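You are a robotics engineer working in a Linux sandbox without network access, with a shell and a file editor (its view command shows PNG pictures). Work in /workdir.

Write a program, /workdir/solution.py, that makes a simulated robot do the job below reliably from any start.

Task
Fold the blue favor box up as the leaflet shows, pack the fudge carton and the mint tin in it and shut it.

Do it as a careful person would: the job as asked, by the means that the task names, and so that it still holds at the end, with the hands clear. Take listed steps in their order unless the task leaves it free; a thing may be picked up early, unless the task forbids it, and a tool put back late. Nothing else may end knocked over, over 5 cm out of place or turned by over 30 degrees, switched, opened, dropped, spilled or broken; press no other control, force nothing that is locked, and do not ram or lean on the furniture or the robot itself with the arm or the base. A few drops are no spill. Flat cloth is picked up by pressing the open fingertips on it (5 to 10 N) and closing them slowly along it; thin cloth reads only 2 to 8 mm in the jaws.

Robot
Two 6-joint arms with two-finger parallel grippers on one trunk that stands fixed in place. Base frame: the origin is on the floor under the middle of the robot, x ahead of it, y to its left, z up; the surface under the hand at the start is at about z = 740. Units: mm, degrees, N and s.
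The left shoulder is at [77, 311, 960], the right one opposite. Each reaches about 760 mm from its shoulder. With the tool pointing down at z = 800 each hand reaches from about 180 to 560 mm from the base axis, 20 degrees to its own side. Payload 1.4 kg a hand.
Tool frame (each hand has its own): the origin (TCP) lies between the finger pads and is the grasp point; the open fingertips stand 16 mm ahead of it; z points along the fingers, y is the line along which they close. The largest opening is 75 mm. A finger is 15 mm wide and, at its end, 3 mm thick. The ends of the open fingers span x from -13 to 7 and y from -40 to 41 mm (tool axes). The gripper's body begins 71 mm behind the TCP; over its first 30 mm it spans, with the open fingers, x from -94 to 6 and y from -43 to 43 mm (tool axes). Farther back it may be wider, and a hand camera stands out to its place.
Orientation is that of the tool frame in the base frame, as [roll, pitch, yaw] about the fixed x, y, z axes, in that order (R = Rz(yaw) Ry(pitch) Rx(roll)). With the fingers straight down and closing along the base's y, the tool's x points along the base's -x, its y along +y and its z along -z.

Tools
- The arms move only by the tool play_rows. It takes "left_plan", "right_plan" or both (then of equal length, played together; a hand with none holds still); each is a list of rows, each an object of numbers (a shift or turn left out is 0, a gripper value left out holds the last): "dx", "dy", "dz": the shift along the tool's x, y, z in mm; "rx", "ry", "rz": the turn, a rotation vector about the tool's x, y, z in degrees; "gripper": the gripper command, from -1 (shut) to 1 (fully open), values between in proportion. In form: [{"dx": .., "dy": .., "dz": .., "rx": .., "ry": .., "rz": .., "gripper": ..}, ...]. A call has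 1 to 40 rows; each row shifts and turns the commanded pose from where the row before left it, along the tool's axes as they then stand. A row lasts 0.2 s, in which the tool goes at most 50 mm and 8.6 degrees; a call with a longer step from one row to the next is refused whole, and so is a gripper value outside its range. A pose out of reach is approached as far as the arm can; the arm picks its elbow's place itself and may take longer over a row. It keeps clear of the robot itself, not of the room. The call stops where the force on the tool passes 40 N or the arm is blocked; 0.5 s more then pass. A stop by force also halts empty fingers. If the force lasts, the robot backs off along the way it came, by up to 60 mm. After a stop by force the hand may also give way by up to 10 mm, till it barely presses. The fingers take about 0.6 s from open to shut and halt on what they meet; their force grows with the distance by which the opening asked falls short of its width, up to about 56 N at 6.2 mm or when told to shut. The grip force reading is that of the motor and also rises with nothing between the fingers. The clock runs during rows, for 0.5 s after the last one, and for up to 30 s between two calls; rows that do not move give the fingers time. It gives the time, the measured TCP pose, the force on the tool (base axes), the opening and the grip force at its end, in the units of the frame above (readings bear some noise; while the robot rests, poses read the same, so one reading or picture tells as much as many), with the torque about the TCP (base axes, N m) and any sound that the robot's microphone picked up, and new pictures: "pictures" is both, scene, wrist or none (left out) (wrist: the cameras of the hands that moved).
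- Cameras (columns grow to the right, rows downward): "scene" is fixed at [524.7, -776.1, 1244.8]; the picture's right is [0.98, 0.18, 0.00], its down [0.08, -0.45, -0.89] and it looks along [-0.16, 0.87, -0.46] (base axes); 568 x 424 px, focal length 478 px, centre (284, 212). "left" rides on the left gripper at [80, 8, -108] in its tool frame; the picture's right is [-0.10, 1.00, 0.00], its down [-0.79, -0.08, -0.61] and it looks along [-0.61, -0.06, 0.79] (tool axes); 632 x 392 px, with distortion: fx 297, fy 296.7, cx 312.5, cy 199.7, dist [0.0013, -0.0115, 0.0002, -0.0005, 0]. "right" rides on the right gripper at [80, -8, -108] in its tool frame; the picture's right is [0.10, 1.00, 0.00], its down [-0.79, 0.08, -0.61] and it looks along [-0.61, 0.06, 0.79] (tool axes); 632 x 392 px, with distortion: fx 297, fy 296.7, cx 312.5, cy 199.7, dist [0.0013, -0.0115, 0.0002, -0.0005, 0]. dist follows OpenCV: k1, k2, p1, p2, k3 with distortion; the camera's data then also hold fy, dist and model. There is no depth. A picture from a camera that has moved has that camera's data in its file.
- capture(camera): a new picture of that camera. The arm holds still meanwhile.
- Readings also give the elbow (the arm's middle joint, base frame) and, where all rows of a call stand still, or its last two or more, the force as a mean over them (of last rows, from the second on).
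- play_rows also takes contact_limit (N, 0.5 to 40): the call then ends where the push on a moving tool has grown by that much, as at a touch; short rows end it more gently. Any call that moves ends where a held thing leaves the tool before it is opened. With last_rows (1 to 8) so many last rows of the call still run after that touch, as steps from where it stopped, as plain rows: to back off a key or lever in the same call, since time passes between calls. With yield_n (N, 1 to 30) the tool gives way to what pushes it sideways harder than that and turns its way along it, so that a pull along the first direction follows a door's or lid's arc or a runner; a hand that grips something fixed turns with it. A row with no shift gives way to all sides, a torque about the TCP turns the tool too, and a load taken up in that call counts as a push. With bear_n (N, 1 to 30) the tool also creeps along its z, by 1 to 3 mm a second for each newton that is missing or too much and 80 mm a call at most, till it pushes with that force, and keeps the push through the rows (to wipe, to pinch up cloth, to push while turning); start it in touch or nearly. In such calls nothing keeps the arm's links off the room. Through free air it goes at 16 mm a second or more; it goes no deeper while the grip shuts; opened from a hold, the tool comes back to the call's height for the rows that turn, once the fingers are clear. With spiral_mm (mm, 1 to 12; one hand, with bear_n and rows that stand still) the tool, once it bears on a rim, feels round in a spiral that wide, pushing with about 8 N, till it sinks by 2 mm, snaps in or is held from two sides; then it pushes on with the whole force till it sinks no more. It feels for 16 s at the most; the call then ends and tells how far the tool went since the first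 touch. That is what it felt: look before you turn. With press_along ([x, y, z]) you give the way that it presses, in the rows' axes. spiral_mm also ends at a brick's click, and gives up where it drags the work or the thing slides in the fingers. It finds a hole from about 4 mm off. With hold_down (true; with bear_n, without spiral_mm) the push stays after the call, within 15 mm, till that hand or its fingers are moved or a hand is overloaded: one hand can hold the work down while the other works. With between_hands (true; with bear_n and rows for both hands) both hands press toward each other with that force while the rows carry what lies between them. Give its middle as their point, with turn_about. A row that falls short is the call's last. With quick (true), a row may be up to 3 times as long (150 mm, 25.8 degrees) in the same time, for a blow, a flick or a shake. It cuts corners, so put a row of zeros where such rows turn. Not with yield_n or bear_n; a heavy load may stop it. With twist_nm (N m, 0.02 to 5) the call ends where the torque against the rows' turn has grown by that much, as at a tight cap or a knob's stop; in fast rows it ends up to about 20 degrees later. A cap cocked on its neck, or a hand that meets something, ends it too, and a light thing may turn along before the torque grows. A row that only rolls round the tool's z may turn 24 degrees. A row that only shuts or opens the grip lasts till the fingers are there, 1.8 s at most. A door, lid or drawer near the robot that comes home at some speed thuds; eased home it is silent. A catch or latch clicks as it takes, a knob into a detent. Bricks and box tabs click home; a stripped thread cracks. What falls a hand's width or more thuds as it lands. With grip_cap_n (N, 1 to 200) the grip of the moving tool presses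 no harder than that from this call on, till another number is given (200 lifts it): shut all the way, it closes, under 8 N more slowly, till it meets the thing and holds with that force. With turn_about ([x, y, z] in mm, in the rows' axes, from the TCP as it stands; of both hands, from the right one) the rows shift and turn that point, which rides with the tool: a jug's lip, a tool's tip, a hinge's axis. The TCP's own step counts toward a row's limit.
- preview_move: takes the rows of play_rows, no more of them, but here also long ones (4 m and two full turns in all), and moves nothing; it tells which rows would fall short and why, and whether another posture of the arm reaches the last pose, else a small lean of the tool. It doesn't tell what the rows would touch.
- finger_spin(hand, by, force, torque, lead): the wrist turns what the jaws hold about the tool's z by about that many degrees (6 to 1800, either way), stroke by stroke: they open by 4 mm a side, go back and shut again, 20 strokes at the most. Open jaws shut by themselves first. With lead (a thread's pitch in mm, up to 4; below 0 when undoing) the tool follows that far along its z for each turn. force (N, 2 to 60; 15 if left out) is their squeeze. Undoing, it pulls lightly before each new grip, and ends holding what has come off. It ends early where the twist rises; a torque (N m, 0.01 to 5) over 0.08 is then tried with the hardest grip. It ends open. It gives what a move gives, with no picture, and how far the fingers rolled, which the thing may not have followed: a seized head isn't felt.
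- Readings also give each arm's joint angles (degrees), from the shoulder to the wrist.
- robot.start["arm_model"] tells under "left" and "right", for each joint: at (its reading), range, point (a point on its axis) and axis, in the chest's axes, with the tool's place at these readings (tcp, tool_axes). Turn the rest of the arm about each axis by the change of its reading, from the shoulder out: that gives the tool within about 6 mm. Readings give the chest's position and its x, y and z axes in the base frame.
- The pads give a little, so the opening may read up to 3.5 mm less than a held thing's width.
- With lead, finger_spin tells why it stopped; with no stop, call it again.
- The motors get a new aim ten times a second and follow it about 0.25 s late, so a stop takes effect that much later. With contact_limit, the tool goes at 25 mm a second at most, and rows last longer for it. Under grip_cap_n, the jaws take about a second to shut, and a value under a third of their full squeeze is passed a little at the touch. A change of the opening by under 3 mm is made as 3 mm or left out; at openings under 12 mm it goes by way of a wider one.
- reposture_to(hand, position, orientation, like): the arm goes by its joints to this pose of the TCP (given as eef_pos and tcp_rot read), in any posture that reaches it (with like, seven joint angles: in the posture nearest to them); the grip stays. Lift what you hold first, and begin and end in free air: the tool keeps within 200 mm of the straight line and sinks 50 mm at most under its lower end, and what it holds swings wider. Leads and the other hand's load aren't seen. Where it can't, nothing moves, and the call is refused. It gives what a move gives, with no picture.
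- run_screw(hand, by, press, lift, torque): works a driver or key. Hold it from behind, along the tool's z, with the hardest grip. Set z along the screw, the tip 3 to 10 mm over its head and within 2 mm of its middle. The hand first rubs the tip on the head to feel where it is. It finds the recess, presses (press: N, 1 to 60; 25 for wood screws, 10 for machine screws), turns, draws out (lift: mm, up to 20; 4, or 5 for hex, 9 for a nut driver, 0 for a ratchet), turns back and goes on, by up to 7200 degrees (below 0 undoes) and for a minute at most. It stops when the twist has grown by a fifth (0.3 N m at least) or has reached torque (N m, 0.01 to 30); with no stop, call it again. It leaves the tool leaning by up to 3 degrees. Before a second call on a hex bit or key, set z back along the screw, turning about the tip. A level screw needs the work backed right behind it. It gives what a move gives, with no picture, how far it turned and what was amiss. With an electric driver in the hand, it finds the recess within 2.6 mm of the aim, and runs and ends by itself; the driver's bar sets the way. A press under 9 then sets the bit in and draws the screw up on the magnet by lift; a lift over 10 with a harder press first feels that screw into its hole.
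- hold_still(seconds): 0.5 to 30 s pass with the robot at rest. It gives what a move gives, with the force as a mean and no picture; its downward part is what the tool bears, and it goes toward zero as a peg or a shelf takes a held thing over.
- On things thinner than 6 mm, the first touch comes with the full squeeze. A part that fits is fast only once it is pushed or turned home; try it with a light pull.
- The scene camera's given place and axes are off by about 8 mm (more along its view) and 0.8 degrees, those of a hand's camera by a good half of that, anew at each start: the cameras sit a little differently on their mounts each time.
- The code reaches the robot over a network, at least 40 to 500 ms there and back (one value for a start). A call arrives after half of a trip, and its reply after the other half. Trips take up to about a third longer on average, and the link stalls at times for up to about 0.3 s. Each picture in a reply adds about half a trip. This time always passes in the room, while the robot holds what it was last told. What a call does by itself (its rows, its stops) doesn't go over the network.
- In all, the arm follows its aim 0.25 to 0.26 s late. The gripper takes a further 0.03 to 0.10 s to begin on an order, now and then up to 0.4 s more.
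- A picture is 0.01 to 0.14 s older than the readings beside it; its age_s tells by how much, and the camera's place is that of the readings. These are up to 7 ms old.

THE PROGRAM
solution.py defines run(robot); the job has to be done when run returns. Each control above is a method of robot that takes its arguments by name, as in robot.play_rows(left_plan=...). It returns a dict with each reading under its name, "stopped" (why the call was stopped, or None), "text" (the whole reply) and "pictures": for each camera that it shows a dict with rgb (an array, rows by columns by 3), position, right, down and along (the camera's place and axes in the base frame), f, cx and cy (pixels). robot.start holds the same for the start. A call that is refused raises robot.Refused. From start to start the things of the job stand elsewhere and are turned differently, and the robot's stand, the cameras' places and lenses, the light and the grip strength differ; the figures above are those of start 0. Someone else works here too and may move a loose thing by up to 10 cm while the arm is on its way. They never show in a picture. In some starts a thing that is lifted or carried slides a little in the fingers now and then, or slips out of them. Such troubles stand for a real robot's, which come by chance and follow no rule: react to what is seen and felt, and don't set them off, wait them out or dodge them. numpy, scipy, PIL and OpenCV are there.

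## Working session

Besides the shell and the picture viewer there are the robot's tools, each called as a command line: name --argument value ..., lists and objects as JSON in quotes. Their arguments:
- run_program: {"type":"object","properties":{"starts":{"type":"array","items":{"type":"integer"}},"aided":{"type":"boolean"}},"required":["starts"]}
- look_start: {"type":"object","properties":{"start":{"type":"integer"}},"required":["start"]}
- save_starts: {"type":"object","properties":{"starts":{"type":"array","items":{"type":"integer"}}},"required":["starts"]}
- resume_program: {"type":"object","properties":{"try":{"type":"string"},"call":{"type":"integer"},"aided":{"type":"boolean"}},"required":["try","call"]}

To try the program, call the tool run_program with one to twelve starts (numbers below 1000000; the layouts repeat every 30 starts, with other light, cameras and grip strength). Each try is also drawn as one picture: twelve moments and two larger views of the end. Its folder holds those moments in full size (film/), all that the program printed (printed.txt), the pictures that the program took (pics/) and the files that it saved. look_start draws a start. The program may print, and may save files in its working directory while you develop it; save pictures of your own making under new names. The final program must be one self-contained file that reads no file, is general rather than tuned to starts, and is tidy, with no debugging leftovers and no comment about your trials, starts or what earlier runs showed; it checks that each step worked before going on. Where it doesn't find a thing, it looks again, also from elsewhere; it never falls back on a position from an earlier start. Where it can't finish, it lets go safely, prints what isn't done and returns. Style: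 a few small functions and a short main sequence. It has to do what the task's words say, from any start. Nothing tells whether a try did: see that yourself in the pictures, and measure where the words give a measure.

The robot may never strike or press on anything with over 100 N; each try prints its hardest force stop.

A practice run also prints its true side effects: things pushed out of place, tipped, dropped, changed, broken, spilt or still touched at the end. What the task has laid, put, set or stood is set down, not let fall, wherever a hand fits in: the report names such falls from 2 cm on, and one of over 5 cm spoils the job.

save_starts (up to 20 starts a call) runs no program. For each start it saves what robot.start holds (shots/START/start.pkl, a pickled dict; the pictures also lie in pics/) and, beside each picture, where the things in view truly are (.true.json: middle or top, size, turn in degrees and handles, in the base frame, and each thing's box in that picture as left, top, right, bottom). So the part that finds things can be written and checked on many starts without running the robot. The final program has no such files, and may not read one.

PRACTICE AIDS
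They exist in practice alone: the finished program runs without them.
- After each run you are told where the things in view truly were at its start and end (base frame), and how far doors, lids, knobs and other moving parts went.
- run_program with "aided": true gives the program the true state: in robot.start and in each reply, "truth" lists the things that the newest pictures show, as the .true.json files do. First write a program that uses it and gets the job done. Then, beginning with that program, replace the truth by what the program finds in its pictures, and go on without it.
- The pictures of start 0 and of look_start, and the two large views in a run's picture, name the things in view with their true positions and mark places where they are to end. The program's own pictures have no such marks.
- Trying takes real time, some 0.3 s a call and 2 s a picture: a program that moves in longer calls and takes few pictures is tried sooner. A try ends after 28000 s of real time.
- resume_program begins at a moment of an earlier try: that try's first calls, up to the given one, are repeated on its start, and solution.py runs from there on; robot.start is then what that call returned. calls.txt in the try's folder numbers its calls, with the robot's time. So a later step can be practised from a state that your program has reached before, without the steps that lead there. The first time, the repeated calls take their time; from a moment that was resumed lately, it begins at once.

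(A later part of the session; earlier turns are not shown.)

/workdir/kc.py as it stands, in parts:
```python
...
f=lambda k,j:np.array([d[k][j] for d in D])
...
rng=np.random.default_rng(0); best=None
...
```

```bash
cd /workdir
cat > lib2.py <<'E'
import numpy as np, cv2, pickle
from scipy.spatial.transform import Rotation as Rot
np.set_printoptions(precision=0, suppress=True, linewidth=200)
X,Y,Z=np.eye(3); O=np.zeros(3)
def log(*a): open('log.txt','a').write(' '.join(map(str,a))+'\n')
def rpy(a): return Rot.from_euler('xyz', a, degrees=True).as_matrix()
def rot(a,deg):
    x,y,z=a; c,s=cos(deg),sin(deg); C=1-c
    return np.array([[c+x*x*C,x*y*C-z*s,x*z*C+y*s],[y*x*C+z*s,c+y*y*C,y*z*C-x*s],[z*x*C-y*s,z*y*C+x*s,c+z*z*C]])
def cos(a): return np.cos(np.radians(a))
def sin(a): return np.sin(np.radians(a))
def wrap(a,m=360): return (a+m/2)%m-m/2
def heading(d): return np.degrees(np.arctan2(d[1],d[0]))
def rotvec(R): return Rot.from_matrix(R).as_rotvec(degrees=True)
DOWN=np.diag([-1.,1,-1]); TIP=np.array([0,0,16.]); TABLE=740.
STIFF=np.radians([80,80,80,10,10,10]); BAND=np.array([.35,1.5,1.05,1.5,1.2,.8]); BIAS=np.array([0,0,.1,-.5,0,0])
class Failed(Exception): pass
class Arm:
    def __init__(s,st,side):
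        s.side=side; s.sign=1 if side=='left' else -1
        m=st['arm_model'][side]; k=[0,1,3,4,5,6]
        s.at=np.array(m['at'])[k]; s.rng=np.array(m['range'])[k]
        s.pt=np.array(m['point'])[k]+st['chest position']; s.ax=np.array(m['axis'])[k]
        s.ax/=np.linalg.norm(s.ax,axis=1)[:,None]
        s.tcp=np.array(m['tcp'])+st['chest position']; s.R0=Rot.from_matrix(np.array(m['tool_axes']).T).as_matrix()
        s.off=np.zeros(6); s.point=TIP; s.dir=np.zeros(6); s.sync(st)
    def read(s,r):
        s.q=np.delete(r[s.side+'_joint angles'],2); s.F=np.array(r[s.side+'_ft_force']); s.width=r[s.side+'_width']
    def sync(s,r):
        s.read(r); s.cmd=(np.array(r[s.side+'_eef_pos']),rpy(r[s.side+'_tcp_rot']))
        s.qd=s.q.copy(); s.qc=s.q.copy(); s.anchor=s.q.copy(); s.push=O; s.goal=s.pose()
    def fk(s,q,full=False):
        R=np.eye(3); t=np.zeros(3); P=[];A=[]
        for i in range(6):
            P.append(R@s.pt[i]+t); A.append(R@s.ax[i]); Q=rot(s.ax[i],q[i]-s.at[i])
            t=t+R@(s.pt[i]-Q@s.pt[i]); R=R@Q
        return (R@s.tcp+t,R@s.R0,np.array(P),np.array(A)) if full else (R@s.tcp+t,R@s.R0)
    def pose(s,q=None):
        p,R=s.fk((s.q if q is None else q)+s.off); return p+R@s.point,R
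    def ik(s,p,R,q0=None):
        q=np.array(s.qd if q0 is None else q0,float)+s.off; p=p-R@s.point
        for _ in range(40):
            pp,RR,P,A=s.fk(q,True); e=np.r_[(p-pp)/200,np.radians(rotvec(R@RR.T))]
            if np.linalg.norm(e)<2e-4: break
            J=np.vstack([np.cross(A,pp-P).T/200,A.T]); d=J.T@np.linalg.solve(J@J.T+1e-3*np.eye(6),e)
            q=np.clip(q+np.degrees(d)*min(1,0.5/max(1e-9,np.abs(d).max())),s.rng[:,0]+s.off+[5,5,12,4,4,3],s.rng[:,1]+s.off-4)
        return q-s.off,np.linalg.norm(e)*200
    def use(s,pt):
        pt=np.array(pt,float); s.goal=(s.goal[0]+s.goal[1]@(pt-s.point),s.goal[1]); s.point=pt
    def steps(s,p,R,F,v,w):
        return int(max(1,np.ceil(np.linalg.norm(p-s.goal[0])/v),np.ceil(np.linalg.norm(rotvec(s.goal[1].T@R))/w),np.ceil(np.linalg.norm(F-s.push)/3)))
    def step(s,p,R,F,k):
        p0,R0=s.goal; s.goal=(p0+(p-p0)*k,R0@Rot.from_rotvec(rotvec(R0.T@R)*k,degrees=True).as_matrix()); s.push=s.push+(F-s.push)*k
        s.qd,e=s.ik(*s.goal)
        if e>8: raise Failed(f'IK {s.side} {s.goal[0]} {e:.0f} {s.qd}')
        d=s.qd-s.anchor; mv=np.abs(d)>.12
        s.dir[mv]=np.sign(d[mv]); s.anchor[mv]=s.qd[mv]
        pp,RR,P,A=s.fk(s.qd,True)
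        return s.rows(s.qd+BIAS+BAND*s.dir+np.cross(A,pp+RR@s.point-P)@s.push/1000/STIFF)
    def rows(s,qc):
        s.qc=qc=np.clip(qc,s.rng[:,0]+1,s.rng[:,1]-1); p,R=s.fk(qc); p0,R0=s.cmd; rv=rotvec(R0.T@R)
        n=int(max(1,np.ceil(np.linalg.norm(p-p0)/49),np.ceil(np.linalg.norm(rv)/8.5))); out=[]
        for i in range(n):
            l=(R0@Rot.from_rotvec(rv*i/n,degrees=True).as_matrix()).T@(p-p0)/n
            out.append(dict(zip(('dx','dy','dz','rx','ry','rz'),map(float,np.r_[l,rv/n]))))
        s.cmd=(p,R); return out
    def nudge(s,tol=.15):
        e=s.qd-s.q; qc=s.qc.copy()
        for j in range(6):
            if abs(e[j])>tol*(1,1,1,2,2,4)[j]:
                if np.sign(e[j])==s.dir[j]: qc[j]+=e[j]
                else: s.dir[j]=np.sign(e[j]); qc[j]+=e[j]+1.6*BAND[j]*s.dir[j]
        s.anchor=s.qd.copy(); return s.rows(qc)
class Frame:
    """x along the hinge (away from the robot), y inward, z up; mirrored for the left hand."""
    def __init__(s,origin,inward):
        a=np.cross(inward,Z); s.m=1 if a[0]>0 else -1
        s.o=np.array(origin,float); s.M=np.c_[a*s.m,inward,Z]; s.S=np.diag([1.,s.m,1])
    def __call__(s,p,R=np.eye(3),F=O): return s.o+s.M@p,s.M@R@DOWN@s.S,s.M@F
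    def local(s,p): return s.M.T@(p-s.o)
class Rig:
    def __init__(s,robot):
        s.robot=robot; s.L=Arm(robot.start,'left'); s.R=Arm(robot.start,'right'); s.last=robot.start; s.log=[]; s.calls=0; s.T={}; s.note()
    def note(s):
        s.L.read(s.last); s.R.read(s.last)
        s.T.update({t['name'].replace('blue favor box','').strip() or 'box':t for t in s.last.get('truth',[])})
        s.log.append(dict(r=s.last,qc=(s.L.qc,s.R.qc),qd=(s.L.qd,s.R.qd)))
    def play(s,plans,grip=None,still=0,pics=None,**kw):
        n=max(map(len,plans.values()))+still
        P={a.side+'_plan':rows+[{'dx':0.} for _ in range(n-len(rows))] for a,rows in plans.items()}
        for a,w in (grip or {}).items(): P[a.side+'_plan'][0]['gripper']=float(w/37.5-1)
        for i in range(0,n,40):
            s.last=s.robot.play_rows(**{k:r[i:i+40] for k,r in P.items()},**({'pictures':pics} if pics and i+40>=n else {}),**kw); s.calls+=1
            s.note()
            for k in s.last:
                if 'sound' in k or 'heard' in k: log('SOUND',s.last[k])
            if s.last['stopped']:
                for a in plans: a.sync(s.last)
                raise Failed('STOP '+s.last['stopped'])
    def go(s,ways,v=20,w=6,fix=0,still=1,pics=None,grip=None,**kw):
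        P={a:[] for a in ways}
        for i in range(max(map(len,ways.values()))):
            now={a:(np.array(y[i][0],float),y[i][1],np.array(y[i][2] if len(y[i])>2 else O)) for a,y in ways.items() if i<len(y)}
            n=max(a.steps(*x,v,w) for a,x in now.items())
            for j in range(n):
                for a,x in now.items(): P[a]+=a.step(*x,1/(n-j))
                m=max(map(len,P.values()))
                for r in P.values(): r+=[{'dx':0.} for _ in range(m-len(r))]
        s.play(P,grip,still,None if fix else pics,**kw)
        for i in range(fix): s.play({a:a.nudge() for a in ways},still=1,pics=pics if i==fix-1 else None)
    def jaws(s,arm,w,still=3,**kw): s.play({arm:[]},{arm:w},still,**kw)
    def wait(s,t): s.last=s.robot.hold_still(seconds=t); s.calls+=1; s.note()
    def shot(s,cam='scene'): s.last=dict(s.last,**s.robot.capture(camera=cam)); s.calls+=1; s.note()
    def box(s):
        b=s.T['box']; return np.r_[b['centre'][:2],TABLE],rot(Z,b['yaw']-90)
    def frame(s,u,v,du,dv):
        c,B=s.box(); f=Frame(c+B@[u,v,0],B@[du,dv,0]); return (f,s.R,s.L) if f.m>0 else (f,s.L,s.R)
    def say(s,tag,f=None,arms=(),names=()):
        T=s.T; o=tag
        for a in arms: o+=f" {a.side[0]}{f.local(a.pose()[0])} F{a.F@f.M}"
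        o+=" box%d,%d,%d,%d,%d"%(*T['box']['centre'],T['box']['yaw']-90,T['box']['tilt'])
        log(o,*[f"{''.join(w[0] for w in n.split())}={T[n]['now']:.0f}" for n in names if n in T])
    def mark(s,name):
        pickle.dump((s.calls,s.L,s.R,s.T),open(name+'.pkl','wb')) if 0 else None
        st={a.side:{k:v for k,v in a.__dict__.items()} for a in (s.L,s.R)}
        pickle.dump((s.calls,st,s.T),open('mark_'+name+'.pkl','wb')); log('MARK',name,s.calls,'t',s.last['time'])
    def dump(s): pickle.dump((s.robot.start,s.log),open('log.pkl','wb'))
RESUME=None
def begin(robot):
    if RESUME:
        import base64
        calls,st,T=pickle.loads(base64.b64decode(RESUME)); g=Rig.__new__(Rig); g.robot=robot; g.last=robot.start; g.log=[]; g.calls=calls; g.T=T
        g.L,g.R=Arm.__new__(Arm),Arm.__new__(Arm); g.L.__dict__=st['left']; g.R.__dict__=st['right']; g.note(); return g
    g=Rig(robot); g.L.off=np.array([-0.47,0.84,-1.23,1.53,0.6,0.51]); g.R.off=np.array([-0.61,1.61,-2.46,2.77,0.1,-4.29])
    for a in (g.L,g.R): a.goal=a.pose()
    return g
def run(robot):
    g=begin(robot)
    try: main(g)
    except Failed as e: log('FAILED',e)
    finally: g.dump()
E
cat > steps.py <<'E'
def rise(g,arms,h=110):
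    g.go({a:[(a.goal[0],a.goal[1]),(np.r_[a.goal[0][:2],TABLE+h],a.goal[1])] for a in arms},v=15,still=0)
def park(g):
    for a in (g.L,g.R): a.use(TIP)
    g.go({a:[([340,a.sign*170,TABLE+150],rot(X,-a.sign*15)@DOWN)] for a in (g.L,g.R)},v=40,w=8,pics='both')
def crease(g,f,W,H,length,hold,top,N,lift=56):
    S=[W,H]; r0=length; r1=length-13
    lean=lambda t:rot(Z,5)@rot(X,t)@rot(Y,3)
    W.use(f.S@[-6,-22,16]); H.use(TIP); RH=rot(X,-35)
    def arc(a,r,t,along,normal):
        return f([0,-r*cos(a),r*sin(a)],lean(t),np.array([0,along*cos(a)+normal*sin(a),normal*cos(a)-along*sin(a)]))
    g.go({H:[f([0,hold,100],RH),f([0,hold,25],RH)],W:[f([0,-r0-17,100],lean(6)),f([0,-r0-17,25],lean(6))]},v=40,w=8,grip={H:0,W:44})
    g.go({H:[f([0,hold,4],RH),f([0,hold,4],RH,-14*Z)],W:[f([0,-r0-17,0],lean(6),-2*Z)]},v=8); g.say('down',f,S,N)
    g.go({W:[arc(0,r0,6,2,-2),arc(0,r0,6,9,-2)]},v=5); g.say('in',f,[W],N)
    g.go({W:[arc(a,r0,6-a*.45,9,2+min(3,a/7)) for a in np.linspace(8,lift,7)]},v=10,still=0); g.say('lift',f,[W],N)
    for a in np.linspace(lift+14,top,6):
        g.go({W:[arc(a,r1,np.interp(a,[70,150],[-10,30]),0,(30+1.9*a)/r1)]},v=8,still=0); g.say(f'push {a:.0f}',f,[W],N)
    for i in range(2): g.play({W:W.nudge()},still=1); g.say('nudge',f,[W],N)
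    g.wait(8); g.shot()
    g.go({W:[arc(a,r1+3,np.interp(a,[70,150],[0,30]),0,0) for a in np.linspace(top,70,5)]},v=10); g.say('back',f,S,N)
    rise(g,S); g.say('free',f,[],N)
E
cat > body.py <<'E'
def main(g):
    N=['left side','right side']
    crease(g,*g.frame(0,-86.5,0,1),51.3,125,148,N); park(g); g.mark('side1')
    crease(g,*g.frame(0,86.5,0,-1),51.3,112,148,N); park(g); g.say('end',None,[],N); g.mark('side2')
E
cat > mk.sh <<'E'
#!/bin/bash
# mk.sh [run mark]
cd /workdir; cat lib2.py steps.py body.py > solution.py
if [ -n "$1" ]; then f=$(ls runs/$1*/mark_$2.pkl); echo "RESUME='$(base64 -w0 $f)'" >> solution.py; python3 -c "import pickle;print('resume',  '$(dirname $f)', pickle.load(open('$f','rb'))[0])"; fi
E
cat > lg.sh <<'E'
#!/bin/bash
d=$(ls -d /workdir/runs/*|tail -1); echo $d; cat $d/log.txt; grep -A12 Traceback $d/printed.txt
E
chmod +x mk.sh lg.sh; ./mk.sh
```

```text
(no output)
```

run_program --starts '[0]' --aided true

```text
start 0: the program ran to its end; ended at 70 s after 34 calls; force stops 0; side effects: none; picture: runs/028_start0/film.png
truly, at the start (base frame, mm): blue favor box middle [403.0, -22.0, 741.0], turned 106.0 degrees; fudge carton middle [449.0, 230.0, 749.0], turned -125.0 degrees; blue favor box inside top [401.0, -22.0, 743.0], turned 106.0 degrees; mint tin middle [407.0, -253.0, 749.0], turned -165.0 degrees; blue favor box left lid wing middle [264.0, -165.0, 741.0], turned to 0.0 degrees (shut 90.0, open 0.0); blue favor box left back ear middle [349.0, -153.0, 741.0], turned to 0.0 degrees (shut 90.0, open 0.0); blue favor box lid middle [240.0, -67.0, 741.0], turned to -0.0 degrees (shut 90.0, open 0.0); blue favor box back wall middle [319.0, -45.0, 741.0], turned to -0.0 degrees (shut 90.0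, open 0.0); blue favor box left side middle [433.0, -130.0, 741.0], turned to -0.0 degrees (shut 90.0, open 0.0); blue favor box lid flap middle [165.0, -88.0, 741.0], turned to -0.0 degrees (shut 90.0, open 0.0); blue favor box right lid wing middle [210.0, 29.0, 741.0], turned to 0.0 degrees (shut 90.0, open 0.0); blue favor box left front ear middle [517.0, -106.0, 741.0], turned to -0.0 degrees (shut 90.0, open 0.0); blue favor box right back ear middle [289.0, 63.0, 741.0], turned to 0.0 degrees (shut 90.0, open 0.0); blue favor box front wall middle [487.0, 1.0, 741.0], turned to -0.0 degrees (shut 90.0, open 0.0); blue favor box right side middle [373.0, 86.0, 741.0], turned to -0.0 degrees (shut 90.0, open 0.0); blue favor box wall top middle [515.0, 9.0, 741.0], turned to -0.0 degrees (shut 90.0, open 0.0)
truly, at the end (base frame, mm): blue favor box middle [405.0, -26.0, 741.0], turned 105.0 degrees; fudge carton middle [449.0, 230.0, 749.0], turned -125.0 degrees; blue favor box inside top [403.0, -26.0, 743.0], turned 105.0 degrees; mint tin middle [407.0, -253.0, 749.0], turned -165.0 degrees; blue favor box left back ear middle [346.0, -143.0, 764.0], turned to 0.0 degrees (shut 90.0, open 0.0); blue favor box left side middle [430.0, -120.0, 765.0], turned to 64.4 degrees (shut 90.0, open 0.0); blue favor box left lid wing middle [264.0, -168.0, 742.0], turned to 0.0 degrees (shut 90.0, open 0.0); blue favor box right side middle [382.0, 57.0, 767.0], turned to 90.4 degrees (shut 90.0, open 0.0); blue favor box right back ear middle [298.0, 48.0, 767.0], turned to -25.6 degrees (shut 90.0, open 0.0); blue favor box right front ear middle [460.0, 92.0, 767.0], turned to -25.6 degrees (shut 90.0, open 0.0); blue favor box back wall middle [320.0, -49.0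, 742.0], turned to 0.1 degrees (shut 90.0, open 0.0); blue favor box lid middle [241.0, -70.0, 742.0], turned to -0.1 degrees (shut 90.0, open 0.0); blue favor box left front ear middle [514.0, -97.0, 765.0], turned to -0.0 degrees (shut 90.0, open 0.0); blue favor box lid flap middle [166.0, -90.0, 741.0], turned to -0.0 degrees (shut 90.0, open 0.0); blue favor box right lid wing middle [212.0, 26.0, 742.0], turned to 0.0 degrees (shut 90.0, open 0.0); blue favor box front wall middle [489.0, -3.0, 742.0], turned to 0.0 degrees (shut 90.0, open 0.0)
truly, parts that move: blue favor box left lid wing turns from 90 (shut) to 0 (open) degrees: 0 at the start, 0 to 0 on the way, 0 at the end; blue favor box left back ear turns from 90 (shut) to 0 (open) degrees: 0 at the start, 0 to 0 on the way, 0 at the end; blue favor box lid turns from 90 (shut) to 0 (open) degrees: -0 at the start, -0.1 to -0 on the way, -0.1 at the end; blue favor box back wall turns from 90 (shut) to 0 (open) degrees: -0 at the start, -0 to 0.1 on the way, 0.1 at the end; blue favor box left side turns from 90 (shut) to 0 (open) degrees: -0 at the start, -0 to 130.1 on the way, 64.4 at the end; blue favor box lid flap turns from 90 (shut) to 0 (open) degrees: -0 at the start, -0 to -0 on the way, -0 at the end; blue favor box right lid wing turns from 90 (shut) to 0 (open) degrees: 0 at the start, 0 to 0 on the way, 0 at the end; blue favor box left front ear turns from 90 (shut) to 0 (open) degrees: -0 at the start, -0 to -0 on the way, -0 at the end
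```

```bash
cd /workdir && ./lg.sh
```

```text
/workdir/runs/028_start0
down r[ -2. -69.  -4.] F[1. 1. 6.] l[-10. 132.   0.] F[-1.  3. 21.] box404,-25,741,15,0 ls=0 rs=0
in r[  1. -49.  -3.] F[-1. -9.  4.] box404,-25,741,15,0 ls=-0 rs=0
lift r[-0. -2. 48.] F[-8. -6.  8.] box404,-25,741,15,0 ls=86 rs=0
push 70 r[  1. -12.  49.] F[ 6. -0.  6.] box404,-25,741,15,0 ls=76 rs=0
push 86 r[ 2.  7. 50.] F[7. 0. 5.] box404,-25,741,15,0 ls=99 rs=0
push 101 r[ 2. 31. 40.] F[5. 1. 2.] box404,-25,741,15,0 ls=130 rs=0
push 117 r[ 5. 46. 39.] F[2. 0. 1.] box404,-25,741,15,0 ls=65 rs=0
push 132 r[-3. 46. 16.] F[ 1. -0.  3.] box404,-25,741,15,0 ls=64 rs=0
push 148 r[-4. 41.  2.] F[ 0. -0.  2.] box404,-25,741,15,0 ls=64 rs=0
nudge r[-6. 36.  9.] F[-1.  1. -3.] box404,-25,741,15,0 ls=64 rs=0
nudge r[ 2. 34. 23.] F[-0.  0. -3.] box404,-25,741,15,0 ls=64 rs=0
back r[  2. -14.  38.] F[-6. -1.  1.] l[-10. 131.  -0.] F[-1.  4. 21.] box404,-25,741,15,0 ls=64 rs=0
free box404,-25,741,15,0 ls=64 rs=0
MARK side1 17 t 35.8
down l[ -2. -70.  -1.] F[ 0. -1.  8.] r[ -4. 113.  -5.] F[ 5.  1. 17.] box404,-25,741,15,0 ls=64 rs=0
in l[  1. -45.   0.] F[ -5. -11.   3.] box404,-25,741,15,0 ls=64 rs=0
lift l[ -2. -18.  45.] F[ -5. -14.   8.] box405,-26,741,15,0 ls=64 rs=65
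push 70 l[ -0. -22.  45.] F[7. 3. 3.] box405,-26,741,15,0 ls=64 rs=59
push 86 l[ 0. -9. 51.] F[ 4. -0.  5.] box405,-26,741,15,0 ls=64 rs=76
push 101 l[ 4. 38. 40.] F[5. 5. 1.] box405,-26,741,15,0 ls=64 rs=135
push 117 l[ 3. 40. 39.] F[4. 2. 3.] box405,-26,741,15,0 ls=64 rs=136
push 132 l[ 2. 43. 36.] F[3. 1. 4.] box405,-26,741,15,0 ls=64 rs=140
push 148 l[ 2. 45. 32.] F[3. 1. 9.] box405,-26,741,15,0 ls=64 rs=144
nudge l[ 2. 43. 29.] F[ 1. -0. 13.] box405,-26,741,15,0 ls=64 rs=146
nudge l[ 2. 42. 27.] F[-2. -2. 14.] box405,-26,741,15,0 ls=64 rs=148
back l[ -0. -14.  38.] F[-4. -7.  1.] r[ -4. 113.  -4.] F[ 2.  2. 16.] box405,-26,741,15,0 ls=64 rs=90
free box405,-26,741,15,0 ls=64 rs=90
end box405,-26,741,15,0 ls=64 rs=90
MARK side2 34 t 70.0
```

View /workdir/runs/028_start0/film.png

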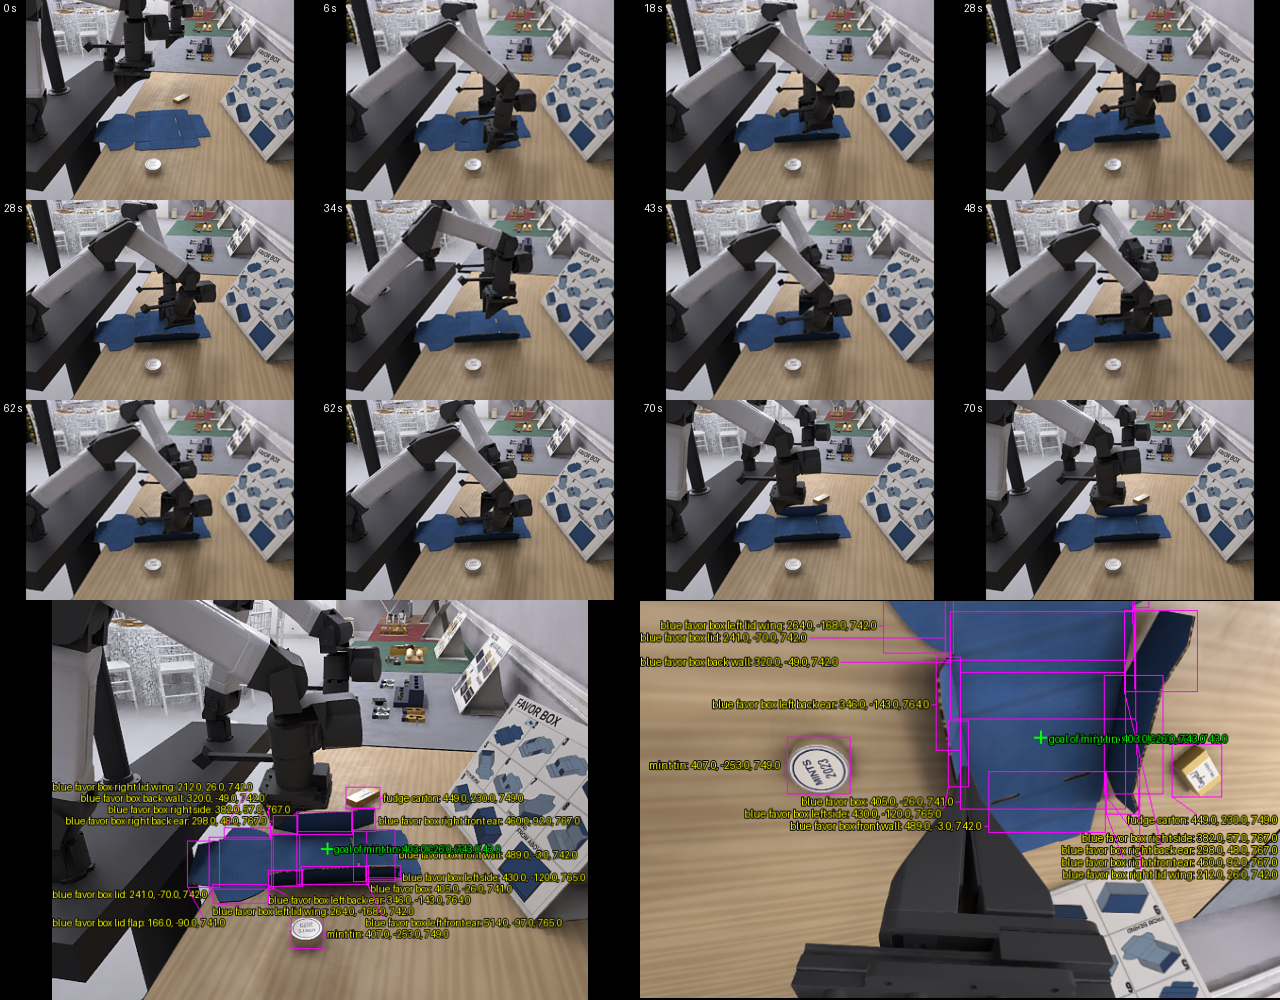

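```bash
cd /workdir && python3 - <<'E'
import pickle,glob
for r in ('024','028'):
    st,log=pickle.load(open(glob.glob(f'runs/{r}*/log.pkl')[0],'rb'))
    for e in log:
        T={t['name'].replace('blue favor box ',''):t.get('now') for t in e['r'].get('truth',[])}
        for s in ('left','right'):
            if (T.get(s+' side') or 0)>112: print(r,e['r']['time'],s,[T.get(s+n) for n in (' side',' front ear',' back ear')])
E
```

```text
024 84.9 left [128.3, -0.1, 0.0]
024 100.2 left [140.5, -7.8, -8.1]
028 14.0 left [130.1, 0.0, 0.0]
028 48.3 right [134.6, -0.5, -0.5]
028 49.3 right [136.4, -2.9, -2.9]
028 50.3 right [140.4, -10.3, -10.3]
028 51.2 right [144.2, -19.9, -19.9]
028 52.2 right [145.9, -26.0, -25.9]
028 53.2 right [147.5, -29.4, -29.3]
028 61.8 right [152.7, -51.3, -51.2]
028 61.8 right [152.7, -51.4, -51.3]
```

```bash
cd /workdir
cat > steps.py <<'E'
def rise(g,arms,h=110):
    g.go({a:[(a.goal[0],a.goal[1]),(np.r_[a.goal[0][:2],TABLE+h],a.goal[1])] for a in arms},v=15,still=0)
def park(g):
    for a in (g.L,g.R): a.use(TIP)
    g.go({a:[([340,a.sign*190,TABLE+150],rot(X,-a.sign*15)@DOWN)] for a in (g.L,g.R)},v=40,w=8,pics='both')
def hold(g,H,f,y,x=0,tilt=35):
    H.use(TIP); R=rot(X,-tilt)
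    g.go({H:[f([x,y,100],R),f([x,y,25],R)]},v=40,w=8,grip={H:0},still=0)
    g.go({H:[f([x,y,4],R),f([x,y,4],R,-14*Z)]},v=8)
def polar(a,r): return np.array([0,-r*cos(a),r*sin(a)])
def normal(a): return np.array([0,sin(a),cos(a)])
def lift(g,f,W,r,N,top=48):
    lean=lambda t:rot(Z,5)@rot(X,t)@rot(Y,3)
    W.use(f.S@[-6,-22,16])
    def arc(a,along,up): return f(polar(a,r),lean(6-a*.45),polar(a,-along)+up*normal(a))
    g.go({W:[f([0,-r-17,100],lean(6)),f([0,-r-17,25],lean(6))]},v=40,w=8,grip={W:44},still=0)
    g.go({W:[f([0,-r-17,0],lean(6),-2*Z)]},v=8)
    g.go({W:[arc(0,2,-2),arc(0,9,-2)]},v=5); g.say('in',f,[W],N)
    g.go({W:[arc(a,9,2+min(3,a/7)) for a in np.linspace(8,top,6)]},v=10); g.say('lift',f,[W],N)
    g.go({W:[f(polar(top,r+4),lean(-10)),f([0,-r-10,75],lean(10))]},v=10,still=0); g.say('off',f,[W],N)
def sweep(g,f,W,r,top,N):
    W.use(TIP); R=rot(X,35); r1=r-14
    g.go({W:[f([0,-r-15,70],R),f([0,-r-15,6],R)]},v=15,w=8,grip={W:0},still=0); g.say('low',f,[W],N)
    g.go({W:[f([0,-r+12,6],R,Y)]},v=6,still=0); g.say('under',f,[W],N)
    for a in np.linspace(30,top,6):
        g.go({W:[f(polar(a,r1),R,normal(a)*(30+1.9*a)/(r1+5))]},v=6,still=0); g.say(f'push {a:.0f}',f,[W],N)
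    for i in range(2): g.play({W:W.nudge()},still=1); g.say('nudge',f,[W],N)
    g.wait(8); g.shot(); g.say('held',f,[W],N)
    g.go({W:[f(polar(a,r1+3),R) for a in np.linspace(top,55,5)]+[f([0,-r,90],R)]},v=10); g.say('back',f,[W],N)
def crease(g,f,W,H,r,y,top,N):
    hold(g,H,f,y); lift(g,f,W,r,N); sweep(g,f,W,r,top,N); rise(g,[H])
def carry(g,c1,yaw1):
    c,B=g.box(); yaw=heading(B[:,0]); turn=wrap(yaw1-yaw); best=None
    for A in (g.L,g.R):
        A.use(TIP)
        for v in (-90,90):
            for flip in (0,180):
                way=[(c+(np.r_[c1,TABLE]-c)*k+rot(Z,yaw+turn*k)@[0,v,30],rot(Z,yaw+turn*k+flip)@DOWN) for k in np.linspace(0,1,5)]
                m=min(A.margin(p+dz*Z,R) for p,R in way for dz in (0,70))
                if best is None or m>best[0]: best=m,A,way
    m,A,way=best; log('carry',A.side,m)
    g.go({a:[([300,a.sign*330,TABLE+150],DOWN)] for a in (g.L,g.R) if a is not A},v=40,w=8,still=0)
    p,R=way[0]; g.go({A:[(p+70*Z,R)]},v=40,w=8,grip={A:50},still=0); g.go({A:[(p,R)]},v=10,fix=1); g.jaws(A,0); log('width',A.width)
    g.go({A:way},v=10,w=4,fix=1); g.jaws(A,50); rise(g,[A])
def ear(g,f,W,sx,sy,top,N):
    W.use(TIP); h=np.array([sx*87.5,sy*58,30])
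    d=lambda e:np.array([-sx*sin(e),sy*cos(e),0])
    def at(e,dz=0,out=0): return f(h+36*d(e)+[sx*out,0,dz],rot(Z,wrap(heading(d(75)),180)+sx*sy*(e-75)))
    g.go({W:[at(0,70,8)]},v=40,w=8,grip={W:50},still=0); g.go({W:[at(0,0,8)]},v=10,fix=1); g.jaws(W,0); g.say(f'gripped {W.width}',f,[W],N)
    for e in np.linspace(0,top,4)[1:]:
        g.go({W:[at(x) for x in np.linspace(e-top/3+10,e,4)]},v=8); g.say(f'ear {e:.0f}',f,[W],N)
    g.wait(8); g.shot(); g.say('held',f,[W],N)
    g.go({W:[at(x) for x in np.linspace(top,top*.6,5)]},v=8); g.jaws(W,30); g.go({W:[at(top*.6,70)]},v=15); g.say('free',f,[W],N)
E
python3 - <<'E'
s=open('/workdir/lib2.py').read()
s=s.replace("    def use(s,pt):","""    def margin(s,p,R):
        a=heading(p-s.pt[0]); q,e=s.ik(p,R,[-s.sign*a,45,80,60,90,np.clip(s.sign*wrap(heading(R@[-1,0,0])-a),-110,110)])
        return min((q-s.rng[:,0]).min(),(s.rng[:,1]-q).min(),q[2]-20)-e
    def use(s,pt):""")
open('/workdir/lib2.py','w').write(s)
E
cat > dry.py <<'E'
import types
exec(open('lib2.py').read()); exec(open('steps.py').read())
log=lambda *a:None
ST=pickle.load(open('shots/0/start.pkl','rb'))
KS=np.array([[-95.5,34.3,-82.5,6.7],[-28.8,43.3,-73.5,9.6],[-22.1,-10.5,-25.7,8.4],[91,6.8,-128.5,12.2],[-37.5,-1.2,-154.2,27]]); KT=np.r_[KS,KS[:3]*[1,-1,1,1],[[0,0,10,8]]]
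def balls(a,q):
    p,R,P,A=a.fk(q,True); C=p+(KT[:,:3]*[1,a.sign,1])@R.T
    return np.r_[C,[P[3],P[4]+A[4]*30.9,P[4]-A[4]*27.7,(P[3]+P[4])/2]],np.r_[KT[:,3],49.2,33.3,34.7,30.1]
class Dry(Rig):
    def __init__(s,c,yaw):
        s.L=Arm(ST,'left'); s.R=Arm(ST,'right'); s.T={'box':dict(centre=[*c,741],yaw=yaw+90,tilt=0)}; s.m=(99,); s.gap=(999,); s.tag=''; s.last={'time':0}
        for a in (s.L,s.R):
            def step(p,R,F,k,a=a,old=a.step):
                r=old(p,R,F,k); s.check(a); return r
            a.step=step
    def check(s,a):
        m=np.minimum(a.qd-a.rng[:,0],a.rng[:,1]-a.qd); m[2]=a.qd[2]-15
        s.m=min(s.m,(round(m.min()),a.side,int(m.argmin())+1,s.tag))
        (A,ra),(B,rb)=balls(s.L,s.L.qc),balls(s.R,s.R.qc)
        s.gap=min(s.gap,(round((np.linalg.norm(A[:,None]-B[None],axis=2)-ra[:,None]-rb).min()),s.tag))
    def play(s,plans,*a,**k):
        for x in (s.L,s.R): x.q=x.qd.copy()
    def say(s,tag,*a,**k): s.tag=tag
    def wait(s,t): pass
    def shot(s,*a): pass
def trial(c,yaw,fn):
    g=Dry(c,yaw)
    try: park(g); g.m=(99,); fn(g)
    except Failed as e: return str(e)[:75]+' after '+g.tag
    return g.m,g.gap
E
cat > d1.py <<'E'
exec(open('dry.py').read())
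def fe(g):
    f,W,H=g.frame(0,0,-1,0); hold(g,H,f,90); ear(g,f,W,1,-1,148,[]); ear(g,f,W,-1,-1,148,[])
def be(g):
    f,W,H=g.frame(0,0,-1,0); hold(g,H,f,200); ear(g,f,W,1,1,148,[]); ear(g,f,W,-1,1,148,[])
for c in ((340,0),(340,60),(340,120),(370,120),(340,180)): print(c,'front',trial(c,90,fe),'\n     back',trial(c,90,be))
for c in ((350,0),(400,0)): print(c,trial(c,0,lambda g:crease(g,*g.frame(0,-86.5,0,1),51.3,112,130,[])))
E
time python3 d1.py
```

```text
(340, 0) front IK left [257.  91. 840.] 27 [ 39.   5. 129.  46.  90. 114.] after free 
     back IK left [428. -70. 844.] 34 [ 41.  56.  50.  73.  90. 114.] after 
(340, 60) front IK left [244. 154. 840.] 17 [ 29.  -6. 140.  46.  90. 114.] after free 
     back IK left [428. -15. 844.] 16 [ 36.  45.  69.  64.  90. 114.] after 
(340, 120) front ((15, 'left', 6, 'free'), (84, 'ear 99')) 
     back IK left [436.  26. 840.] 27 [ 31.  42.  76.  62.  90. 114.] after 
(370, 120) front ((17, 'left', 6, 'free'), (85, 'ear 99')) 
     back IK left [466.  26. 840.] 20 [ 30.  48.  64.  67.  90. 114.] after 
(340, 180) front ((27, 'left', 4, ''), (76, '')) 
     back ((4, 'left', 6, ''), (52, 'gripped 75.0'))
(350, 0) ((30, 'right', 4, 'in'), (47, 'in'))
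(400, 0) ((23, 'right', 4, 'in'), (54, 'in'))
real	0m1.616s
user	0m1.707s
sys	0m0.057s
```

```bash
cd /workdir && python3 - <<'E'
s=open('/workdir/steps.py').read()
s=s.replace("sx*sy*(e-75)))","sx*sy*(max(e,25)-75)))")
open('/workdir/steps.py','w').write(s)
E
python3 d1.py
cat > body.py <<'E'
def main(g):
    N=['left side','right side','left front ear','right front ear']
    crease(g,*g.frame(0,-86.5,0,1),51.3,112,133,N); park(g); g.mark('side1')
    crease(g,*g.frame(0,86.5,0,-1),51.3,112,133,N); park(g); g.say('end',None,[],N); g.mark('side2')
    carry(g,(350,110),90); park(g); g.say('carried',None,[],N); g.mark('carried')
    f,W,H=g.frame(0,0,-1,0); hold(g,H,f,90); ear(g,f,W,1,-1,145,N); ear(g,f,W,-1,-1,145,N); rise(g,[H]); park(g); g.say('ears',None,[],N); g.mark('ears')
E
./mk.sh
```

```text
(340, 0) front ((14, 'left', 6, 'free'), (51, 'ear 99')) 
     back IK left [436. -94. 840.] 31 [ 42.  75.  14.  84.  90. 107.] after 
(340, 60) front ((25, 'left', 6, 'free'), (68, 'ear 99')) 
     back ((14, 'left', 4, ''), (43, 'gripped 75.0'))
(340, 120) front ((28, 'left', 4, ''), (84, 'ear 99')) 
     back ((21, 'left', 6, 'gripped 75.0'), (44, 'gripped 75.0'))
(370, 120) front ((25, 'left', 4, ''), (85, 'ear 99')) 
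     back ((16, 'left', 4, ''), (45, 'gripped 75.0'))
(340, 180) front ((28, 'left', 4, ''), (76, '')) 
     back ((27, 'left', 4, ''), (54, 'gripped 75.0'))
(350, 0) ((30, 'right', 4, 'in'), (47, 'in'))
(400, 0) ((23, 'right', 4, 'in'), (54, 'in'))
```

run_program --starts '[0]' --aided true

```text
start 0: the program ran to its end; ended at 97 s after 45 calls; force stops 0; side effects: none; picture: runs/029_start0/film.png
truly, at the start (base frame, mm): blue favor box middle [403.0, -22.0, 741.0], turned 106.0 degrees; fudge carton middle [449.0, 230.0, 749.0], turned -125.0 degrees; blue favor box inside top [401.0, -22.0, 743.0], turned 106.0 degrees; mint tin middle [407.0, -253.0, 749.0], turned -165.0 degrees; blue favor box left lid wing middle [264.0, -165.0, 741.0], turned to 0.0 degrees (shut 90.0, open 0.0); blue favor box left back ear middle [349.0, -153.0, 741.0], turned to 0.0 degrees (shut 90.0, open 0.0); blue favor box lid middle [240.0, -67.0, 741.0], turned to -0.0 degrees (shut 90.0, open 0.0); blue favor box back wall middle [319.0, -45.0, 741.0], turned to -0.0 degrees (shut 90.0, open 0.0); blue favor box left side middle [433.0, -130.0, 741.0], turned to -0.0 degrees (shut 90.0, open 0.0); blue favor box lid flap middle [165.0, -88.0, 741.0], turned to -0.0 degrees (shut 90.0, open 0.0); blue favor box right lid wing middle [210.0, 29.0, 741.0], turned to 0.0 degrees (shut 90.0, open 0.0); blue favor box left front ear middle [517.0, -106.0, 741.0], turned to -0.0 degrees (shut 90.0, open 0.0); blue favor box right back ear middle [289.0, 63.0, 741.0], turned to 0.0 degrees (shut 90.0, open 0.0); blue favor box front wall middle [487.0, 1.0, 741.0], turned to -0.0 degrees (shut 90.0, open 0.0); blue favor box right side middle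 [373.0, 86.0, 741.0], turned to -0.0 degrees (shut 90.0, open 0.0); blue favor box wall top middle [515.0, 9.0, 741.0], turned to -0.0 degrees (shut 90.0, open 0.0)
truly, at the end (base frame, mm): blue favor box middle [406.0, -27.0, 741.0], turned 105.0 degrees; fudge carton middle [449.0, 230.0, 749.0], turned -125.0 degrees; blue favor box inside top [404.0, -27.0, 743.0], turned 105.0 degrees; mint tin middle [407.0, -253.0, 749.0], turned -165.0 degrees; blue favor box left back ear middle [346.0, -138.0, 767.0], turned to -1.1 degrees (shut 90.0, open 0.0); blue favor box left lid wing middle [266.0, -169.0, 742.0], turned to 0.0 degrees (shut 90.0, open 0.0); blue favor box left side middle [430.0, -114.0, 767.0], turned to 79.9 degrees (shut 90.0, open 0.0); blue favor box back wall middle [322.0, -50.0, 742.0], turned to 0.0 degrees (shut 90.0, open 0.0); blue favor box lid middle [243.0, -71.0, 742.0], turned to -0.0 degrees (shut 90.0, open 0.0); blue favor box left front ear middle [514.0, -92.0, 767.0], turned to -1.0 degrees (shut 90.0, open 0.0); blue favor box lid flap middle [168.0, -92.0, 741.0], turned to -0.0 degrees (shut 90.0, open 0.0); blue favor box right back ear middle [298.0, 40.0, 766.0], turned to -1.4 degrees (shut 90.0, open 0.0); blue favor box right side middle [382.0, 62.0, 767.0], turned to 78.1 degrees (shut 90.0, open 0.0); blue favor box front wall middle [490.0, -4.0, 742.0], turned to 0.1 degrees (shut 90.0, open 0.0); blue favor box right lid wing middle [213.0, 25.0, 742.0], turned to -0.0 degrees (shut 90.0, open 0.0); blue favor box wall top middle [518.0, 4.0, 742.0], turned to 0.0 degrees (shut 90.0, open 0.0)
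truly, parts that move: blue favor box left lid wing turns from 90 (shut) to 0 (open) degrees: 0 at the start, 0 to 0 on the way, 0 at the end; blue favor box left back ear turns from 90 (shut) to 0 (open) degrees: 0 at the start, -11.1 to 0 on the way, -1.1 at the end; blue favor box lid turns from 90 (shut) to 0 (open) degrees: -0 at the start, -0.1 to -0 on the way, -0 at the end; blue favor box back wall turns from 90 (shut) to 0 (open) degrees: -0 at the start, -0 to 0.1 on the way, 0 at the end; blue favor box left side turns from 90 (shut) to 0 (open) degrees: -0 at the start, -0 to 140.1 on the way, 79.9 at the end; blue favor box lid flap turns from 90 (shut) to 0 (open) degrees: -0 at the start, -0 to -0 on the way, -0 at the end; blue favor box right lid wing turns from 90 (shut) to 0 (open) degrees: 0 at the start, 0 to 0 on the way, -0 at the end; blue favor box left front ear turns from 90 (shut) to 0 (open) degrees: -0 at the start, -11.1 to -0 on the way, -1 at the end
```

```bash
cd /workdir && ./lg.sh
```

```text
/workdir/runs/029_start0
in r[  1. -47.  -3.] F[-3. -9.  3.] box403,-23,741,15,0 ls=0 rs=0 lfe=-0 rfe=0
lift r[  0. -16.  44.] F[-3. -8.  8.] box403,-23,741,15,0 ls=67 rs=0 lfe=-0 rfe=0
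off r[  0. -68.  69.] F[-1. -0. -3.] box403,-23,741,15,0 ls=32 rs=0 lfe=-0 rfe=0
low r[ -1. -69.   5.] F[2. 0. 3.] box403,-23,741,15,0 ls=32 rs=0 lfe=-0 rfe=0
under r[ -5. -37.  -0.] F[ 7. -4. -3.] box403,-23,741,15,0 ls=33 rs=0 lfe=-0 rfe=0
push 30 r[ -6. -29.  14.] F[ 7. -3. -4.] box403,-23,741,15,0 ls=49 rs=0 lfe=-0 rfe=0
push 51 r[ -5. -18.  22.] F[ 7. -3. -6.] box403,-23,741,15,0 ls=62 rs=0 lfe=-0 rfe=0
push 71 r[ -4. -11.  26.] F[ 6. -6. -5.] box403,-23,741,15,0 ls=76 rs=0 lfe=-0 rfe=0
push 92 r[-1.  9. 36.] F[ 5. -4. -2.] box403,-23,741,15,0 ls=108 rs=0 lfe=-0 rfe=0
push 112 r[-1. 26. 33.] F[ 7. -4. -2.] box403,-23,741,15,0 ls=131 rs=0 lfe=-0 rfe=0
push 133 r[-2. 31. 27.] F[-0. -6.  7.] box403,-23,741,15,0 ls=138 rs=0 lfe=-5 rfe=0
nudge r[-2. 31. 27.] F[-2. -4.  4.] box403,-23,741,15,0 ls=140 rs=0 lfe=-11 rfe=0
nudge r[-2. 29. 28.] F[-4. -1.  2.] box403,-23,741,15,0 ls=138 rs=0 lfe=-10 rfe=0
held r[-1. 29. 29.] F[-3. -1.  3.] box403,-23,741,15,0 ls=137 rs=0 lfe=-7 rfe=-0
back r[ -0. -52.  85.] F[-0.  1. -3.] box403,-23,741,15,0 ls=81 rs=0 lfe=-1 rfe=-0
MARK side1 22 t 48.6
in l[ -3. -46.   0.] F[-2. -9.  4.] box403,-24,741,16,0 ls=80 rs=-0 lfe=-1 rfe=0
lift l[ -2. -24.  39.] F[ -6. -15.   5.] box406,-27,741,15,0 ls=80 rs=52 lfe=-1 rfe=0
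off l[  1. -64.  72.] F[ 4.  4. -2.] box406,-27,741,15,0 ls=80 rs=22 lfe=-1 rfe=0
low l[ -5. -69.   2.] F[-0.  0.  3.] box406,-27,741,15,0 ls=80 rs=22 lfe=-1 rfe=0
under l[  3. -38.   5.] F[-4. -4.  3.] box406,-27,741,15,0 ls=80 rs=22 lfe=-1 rfe=0
push 30 l[  3. -32.  17.] F[ 0. -1. -5.] box406,-27,741,15,0 ls=80 rs=36 lfe=-1 rfe=0
push 51 l[  4. -22.  28.] F[ 1. -3. -6.] box406,-27,741,15,0 ls=80 rs=51 lfe=-1 rfe=0
push 71 l[  4. -11.  36.] F[ 0. -4. -6.] box406,-27,741,15,0 ls=80 rs=66 lfe=-1 rfe=0
push 92 l[ 3.  4. 38.] F[-4. -8.  2.] box406,-27,741,15,0 ls=80 rs=89 lfe=-1 rfe=0
push 112 l[ 2. 21. 35.] F[-3. -6.  3.] box406,-27,741,15,0 ls=80 rs=117 lfe=-1 rfe=0
push 133 l[ 2. 32. 27.] F[-5. -8.  7.] box406,-27,741,15,0 ls=80 rs=136 lfe=-1 rfe=-2
nudge l[ 3. 30. 29.] F[-2. -3. -1.] box406,-27,741,15,0 ls=80 rs=135 lfe=-1 rfe=-3
nudge l[ 1. 28. 28.] F[5. 2. 0.] box406,-27,741,15,0 ls=80 rs=135 lfe=-1 rfe=-2
held l[ 0. 27. 27.] F[ 3.  1. -0.] box406,-27,741,15,0 ls=80 rs=134 lfe=-1 rfe=-1
back l[  2. -50.  92.] F[-1.  1. -3.] box406,-27,741,15,0 ls=80 rs=78 lfe=-1 rfe=-1
end box406,-27,741,15,0 ls=80 rs=78 lfe=-1 rfe=-1
MARK side2 44 t 95.2
carry right -15.69802415378854
FAILED IK right [383.  60. 840.] 29 [46. 70. 21. 84. 90. 35.]
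```

```bash
cd /workdir && python3 - <<'E'
s=open('/workdir/steps.py').read()
a=s.index('def carry'); b=s.index('def ear')
s=s[:a]+'''def carry(g,c1,yaw1):
    for _ in range(4):
        c,B=g.box(); yaw=heading(B[:,0]); turn=wrap(yaw1-yaw); shift=np.r_[c1,TABLE]-c; best=None
        if abs(turn)<6 and np.linalg.norm(shift)<15: return
        for A in (g.L,g.R):
            A.use(TIP)
            for v in (-92,92):
                for flip in (0,180):
                    way=[]; ms=[]
                    for k in np.linspace(0,1,9):
                        p,R=c+shift*k+rot(Z,yaw+turn*k)@[0,v,30],rot(Z,yaw+turn*k+flip)@DOWN
                        m=A.margin(p+50*Z,R)
                        if m<6: break
                        way.append((p,R)); ms.append(m)
                    if way and (best is None or (len(way),min(ms))>best[0]): best=(len(way),min(ms)),A,way
        m,A,way=best; log('carry',A.side,m)
        g.go({a:[([300,a.sign*330,TABLE+150],DOWN)] for a in (g.L,g.R) if a is not A},v=40,w=8,still=0)
        p,R=way[0]; g.go({A:[(p+50*Z,R)]},v=40,w=8,grip={A:50},still=0); g.go({A:[(p,R)]},v=10,fix=1); g.jaws(A,0); log('width',A.width)
        g.go({A:way},v=10,w=4,fix=1); g.jaws(A,50); rise(g,[A],80); park(g)
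'''+s[b:]
open('/workdir/steps.py','w').write(s)
E
cat > body.py <<'E'
def main(g):
    N=['left side','right side','left front ear','right front ear']
    carry(g,(345,80),90); g.say('carried',None,[],N); g.mark('carried')
    f,W,H=g.frame(0,0,-1,0); hold(g,H,f,90); ear(g,f,W,1,-1,145,N); ear(g,f,W,-1,-1,145,N); rise(g,[H]); park(g); g.say('ears',None,[],N); g.mark('ears')
E
./mk.sh 029 side2
```

```text
resume runs/029_start0 44
```

resume_program --try "runs/029_start0" --call 44 --aided true

```text
start 0: the program ran to its end; ended at 208 s after 48 calls; force stops 0; side effects: none; picture: runs/030_start0/film.png
truly, at the start (base frame, mm): blue favor box middle [403.0, -22.0, 741.0], turned 106.0 degrees; fudge carton middle [449.0, 230.0, 749.0], turned -125.0 degrees; blue favor box inside top [401.0, -22.0, 743.0], turned 106.0 degrees; mint tin middle [407.0, -253.0, 749.0], turned -165.0 degrees; blue favor box left lid wing middle [264.0, -165.0, 741.0], turned to 0.0 degrees (shut 90.0, open 0.0); blue favor box left back ear middle [349.0, -153.0, 741.0], turned to 0.0 degrees (shut 90.0, open 0.0); blue favor box lid middle [240.0, -67.0, 741.0], turned to -0.0 degrees (shut 90.0, open 0.0); blue favor box back wall middle [319.0, -45.0, 741.0], turned to -0.0 degrees (shut 90.0, open 0.0); blue favor box left side middle [433.0, -130.0, 741.0], turned to -0.0 degrees (shut 90.0, open 0.0); blue favor box lid flap middle [165.0, -88.0, 741.0], turned to -0.0 degrees (shut 90.0, open 0.0); blue favor box right lid wing middle [210.0, 29.0, 741.0], turned to 0.0 degrees (shut 90.0, open 0.0); blue favor box left front ear middle [517.0, -106.0, 741.0], turned to -0.0 degrees (shut 90.0, open 0.0); blue favor box right back ear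 middle [289.0, 63.0, 741.0], turned to 0.0 degrees (shut 90.0, open 0.0); blue favor box front wall middle [487.0, 1.0, 741.0], turned to -0.0 degrees (shut 90.0, open 0.0); blue favor box right side middle [373.0, 86.0, 741.0], turned to -0.0 degrees (shut 90.0, open 0.0); blue favor box wall top middle [515.0, 9.0, 741.0], turned to -0.0 degrees (shut 90.0, open 0.0)
truly, at the end (base frame, mm): blue favor box middle [341.0, 83.0, 742.0], turned -179.0 degrees; fudge carton middle [422.0, 273.0, 749.0], turned 177.0 degrees; blue favor box inside top [342.0, 81.0, 743.0], turned -179.0 degrees; mint tin middle [407.0, -253.0, 749.0], turned -165.0 degrees; blue favor box left front ear middle [402.0, 145.0, 771.0], turned to 86.0 degrees (shut 90.0, open 0.0); blue favor box right front ear middle [277.0, 142.0, 772.0], turned to 85.9 degrees (shut 90.0, open 0.0); blue favor box wall top middle [339.0, 199.0, 742.0], turned to 0.0 degrees (shut 90.0, open 0.0); blue favor box front wall middle [339.0, 170.0, 742.0], turned to 0.1 degrees (shut 90.0, open 0.0); blue favor box inner wall middle [338.0, 228.0, 742.0], turned to 0.0 degrees (shut 90.0, open 0.0); blue favor box lid flap middle [347.0, -164.0, 742.0], turned to -0.0 degrees (shut 90.0, open 0.0); blue favor box left side middle [432.0, 85.0, 767.0], turned to 80.7 degrees (shut 90.0, open 0.0); blue favor box lid middle [345.0, -86.0, 742.0], turned to 0.1 degrees (shut 90.0, open 0.0); blue favor box right side middle [250.0, 81.0, 767.0], turned to 78.5 degrees (shut 90.0, open 0.0); blue favor box right lid wing middle [245.0, -91.0, 742.0], turned to 0.2 degrees (shut 90.0, open 0.0); blue favor box left lid wing middle [446.0, -87.0, 742.0], turned to 0.2 degrees (shut 90.0, open 0.0); blue favor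 box right back ear middle [251.0, -6.0, 766.0], turned to -1.2 degrees (shut 90.0, open 0.0)
truly, parts that move: blue favor box left lid wing turns from 90 (shut) to 0 (open) degrees: 0 at the start, 0 to 0.3 on the way, 0.2 at the end; blue favor box left back ear turns from 90 (shut) to 0 (open) degrees: 0 at the start, -11.1 to 0 on the way, -0.9 at the end; blue favor box lid turns from 90 (shut) to 0 (open) degrees: -0 at the start, -0.1 to 0.3 on the way, 0.1 at the end; blue favor box back wall turns from 90 (shut) to 0 (open) degrees: -0 at the start, -0.8 to 1.2 on the way, -0 at the end; blue favor box left side turns from 90 (shut) to 0 (open) degrees: -0 at the start, -0 to 140.1 on the way, 80.7 at the end; blue favor box lid flap turns from 90 (shut) to 0 (open) degrees: -0 at the start, -0 to -0 on the way, -0 at the end; blue favor box right lid wing turns from 90 (shut) to 0 (open) degrees: 0 at the start, 0 to 0.2 on the way, 0.2 at the end; blue favor box left front ear turns from 90 (shut) to 0 (open) degrees: -0 at the start, -11.1 to 145.2 on the way, 86 at the end
```

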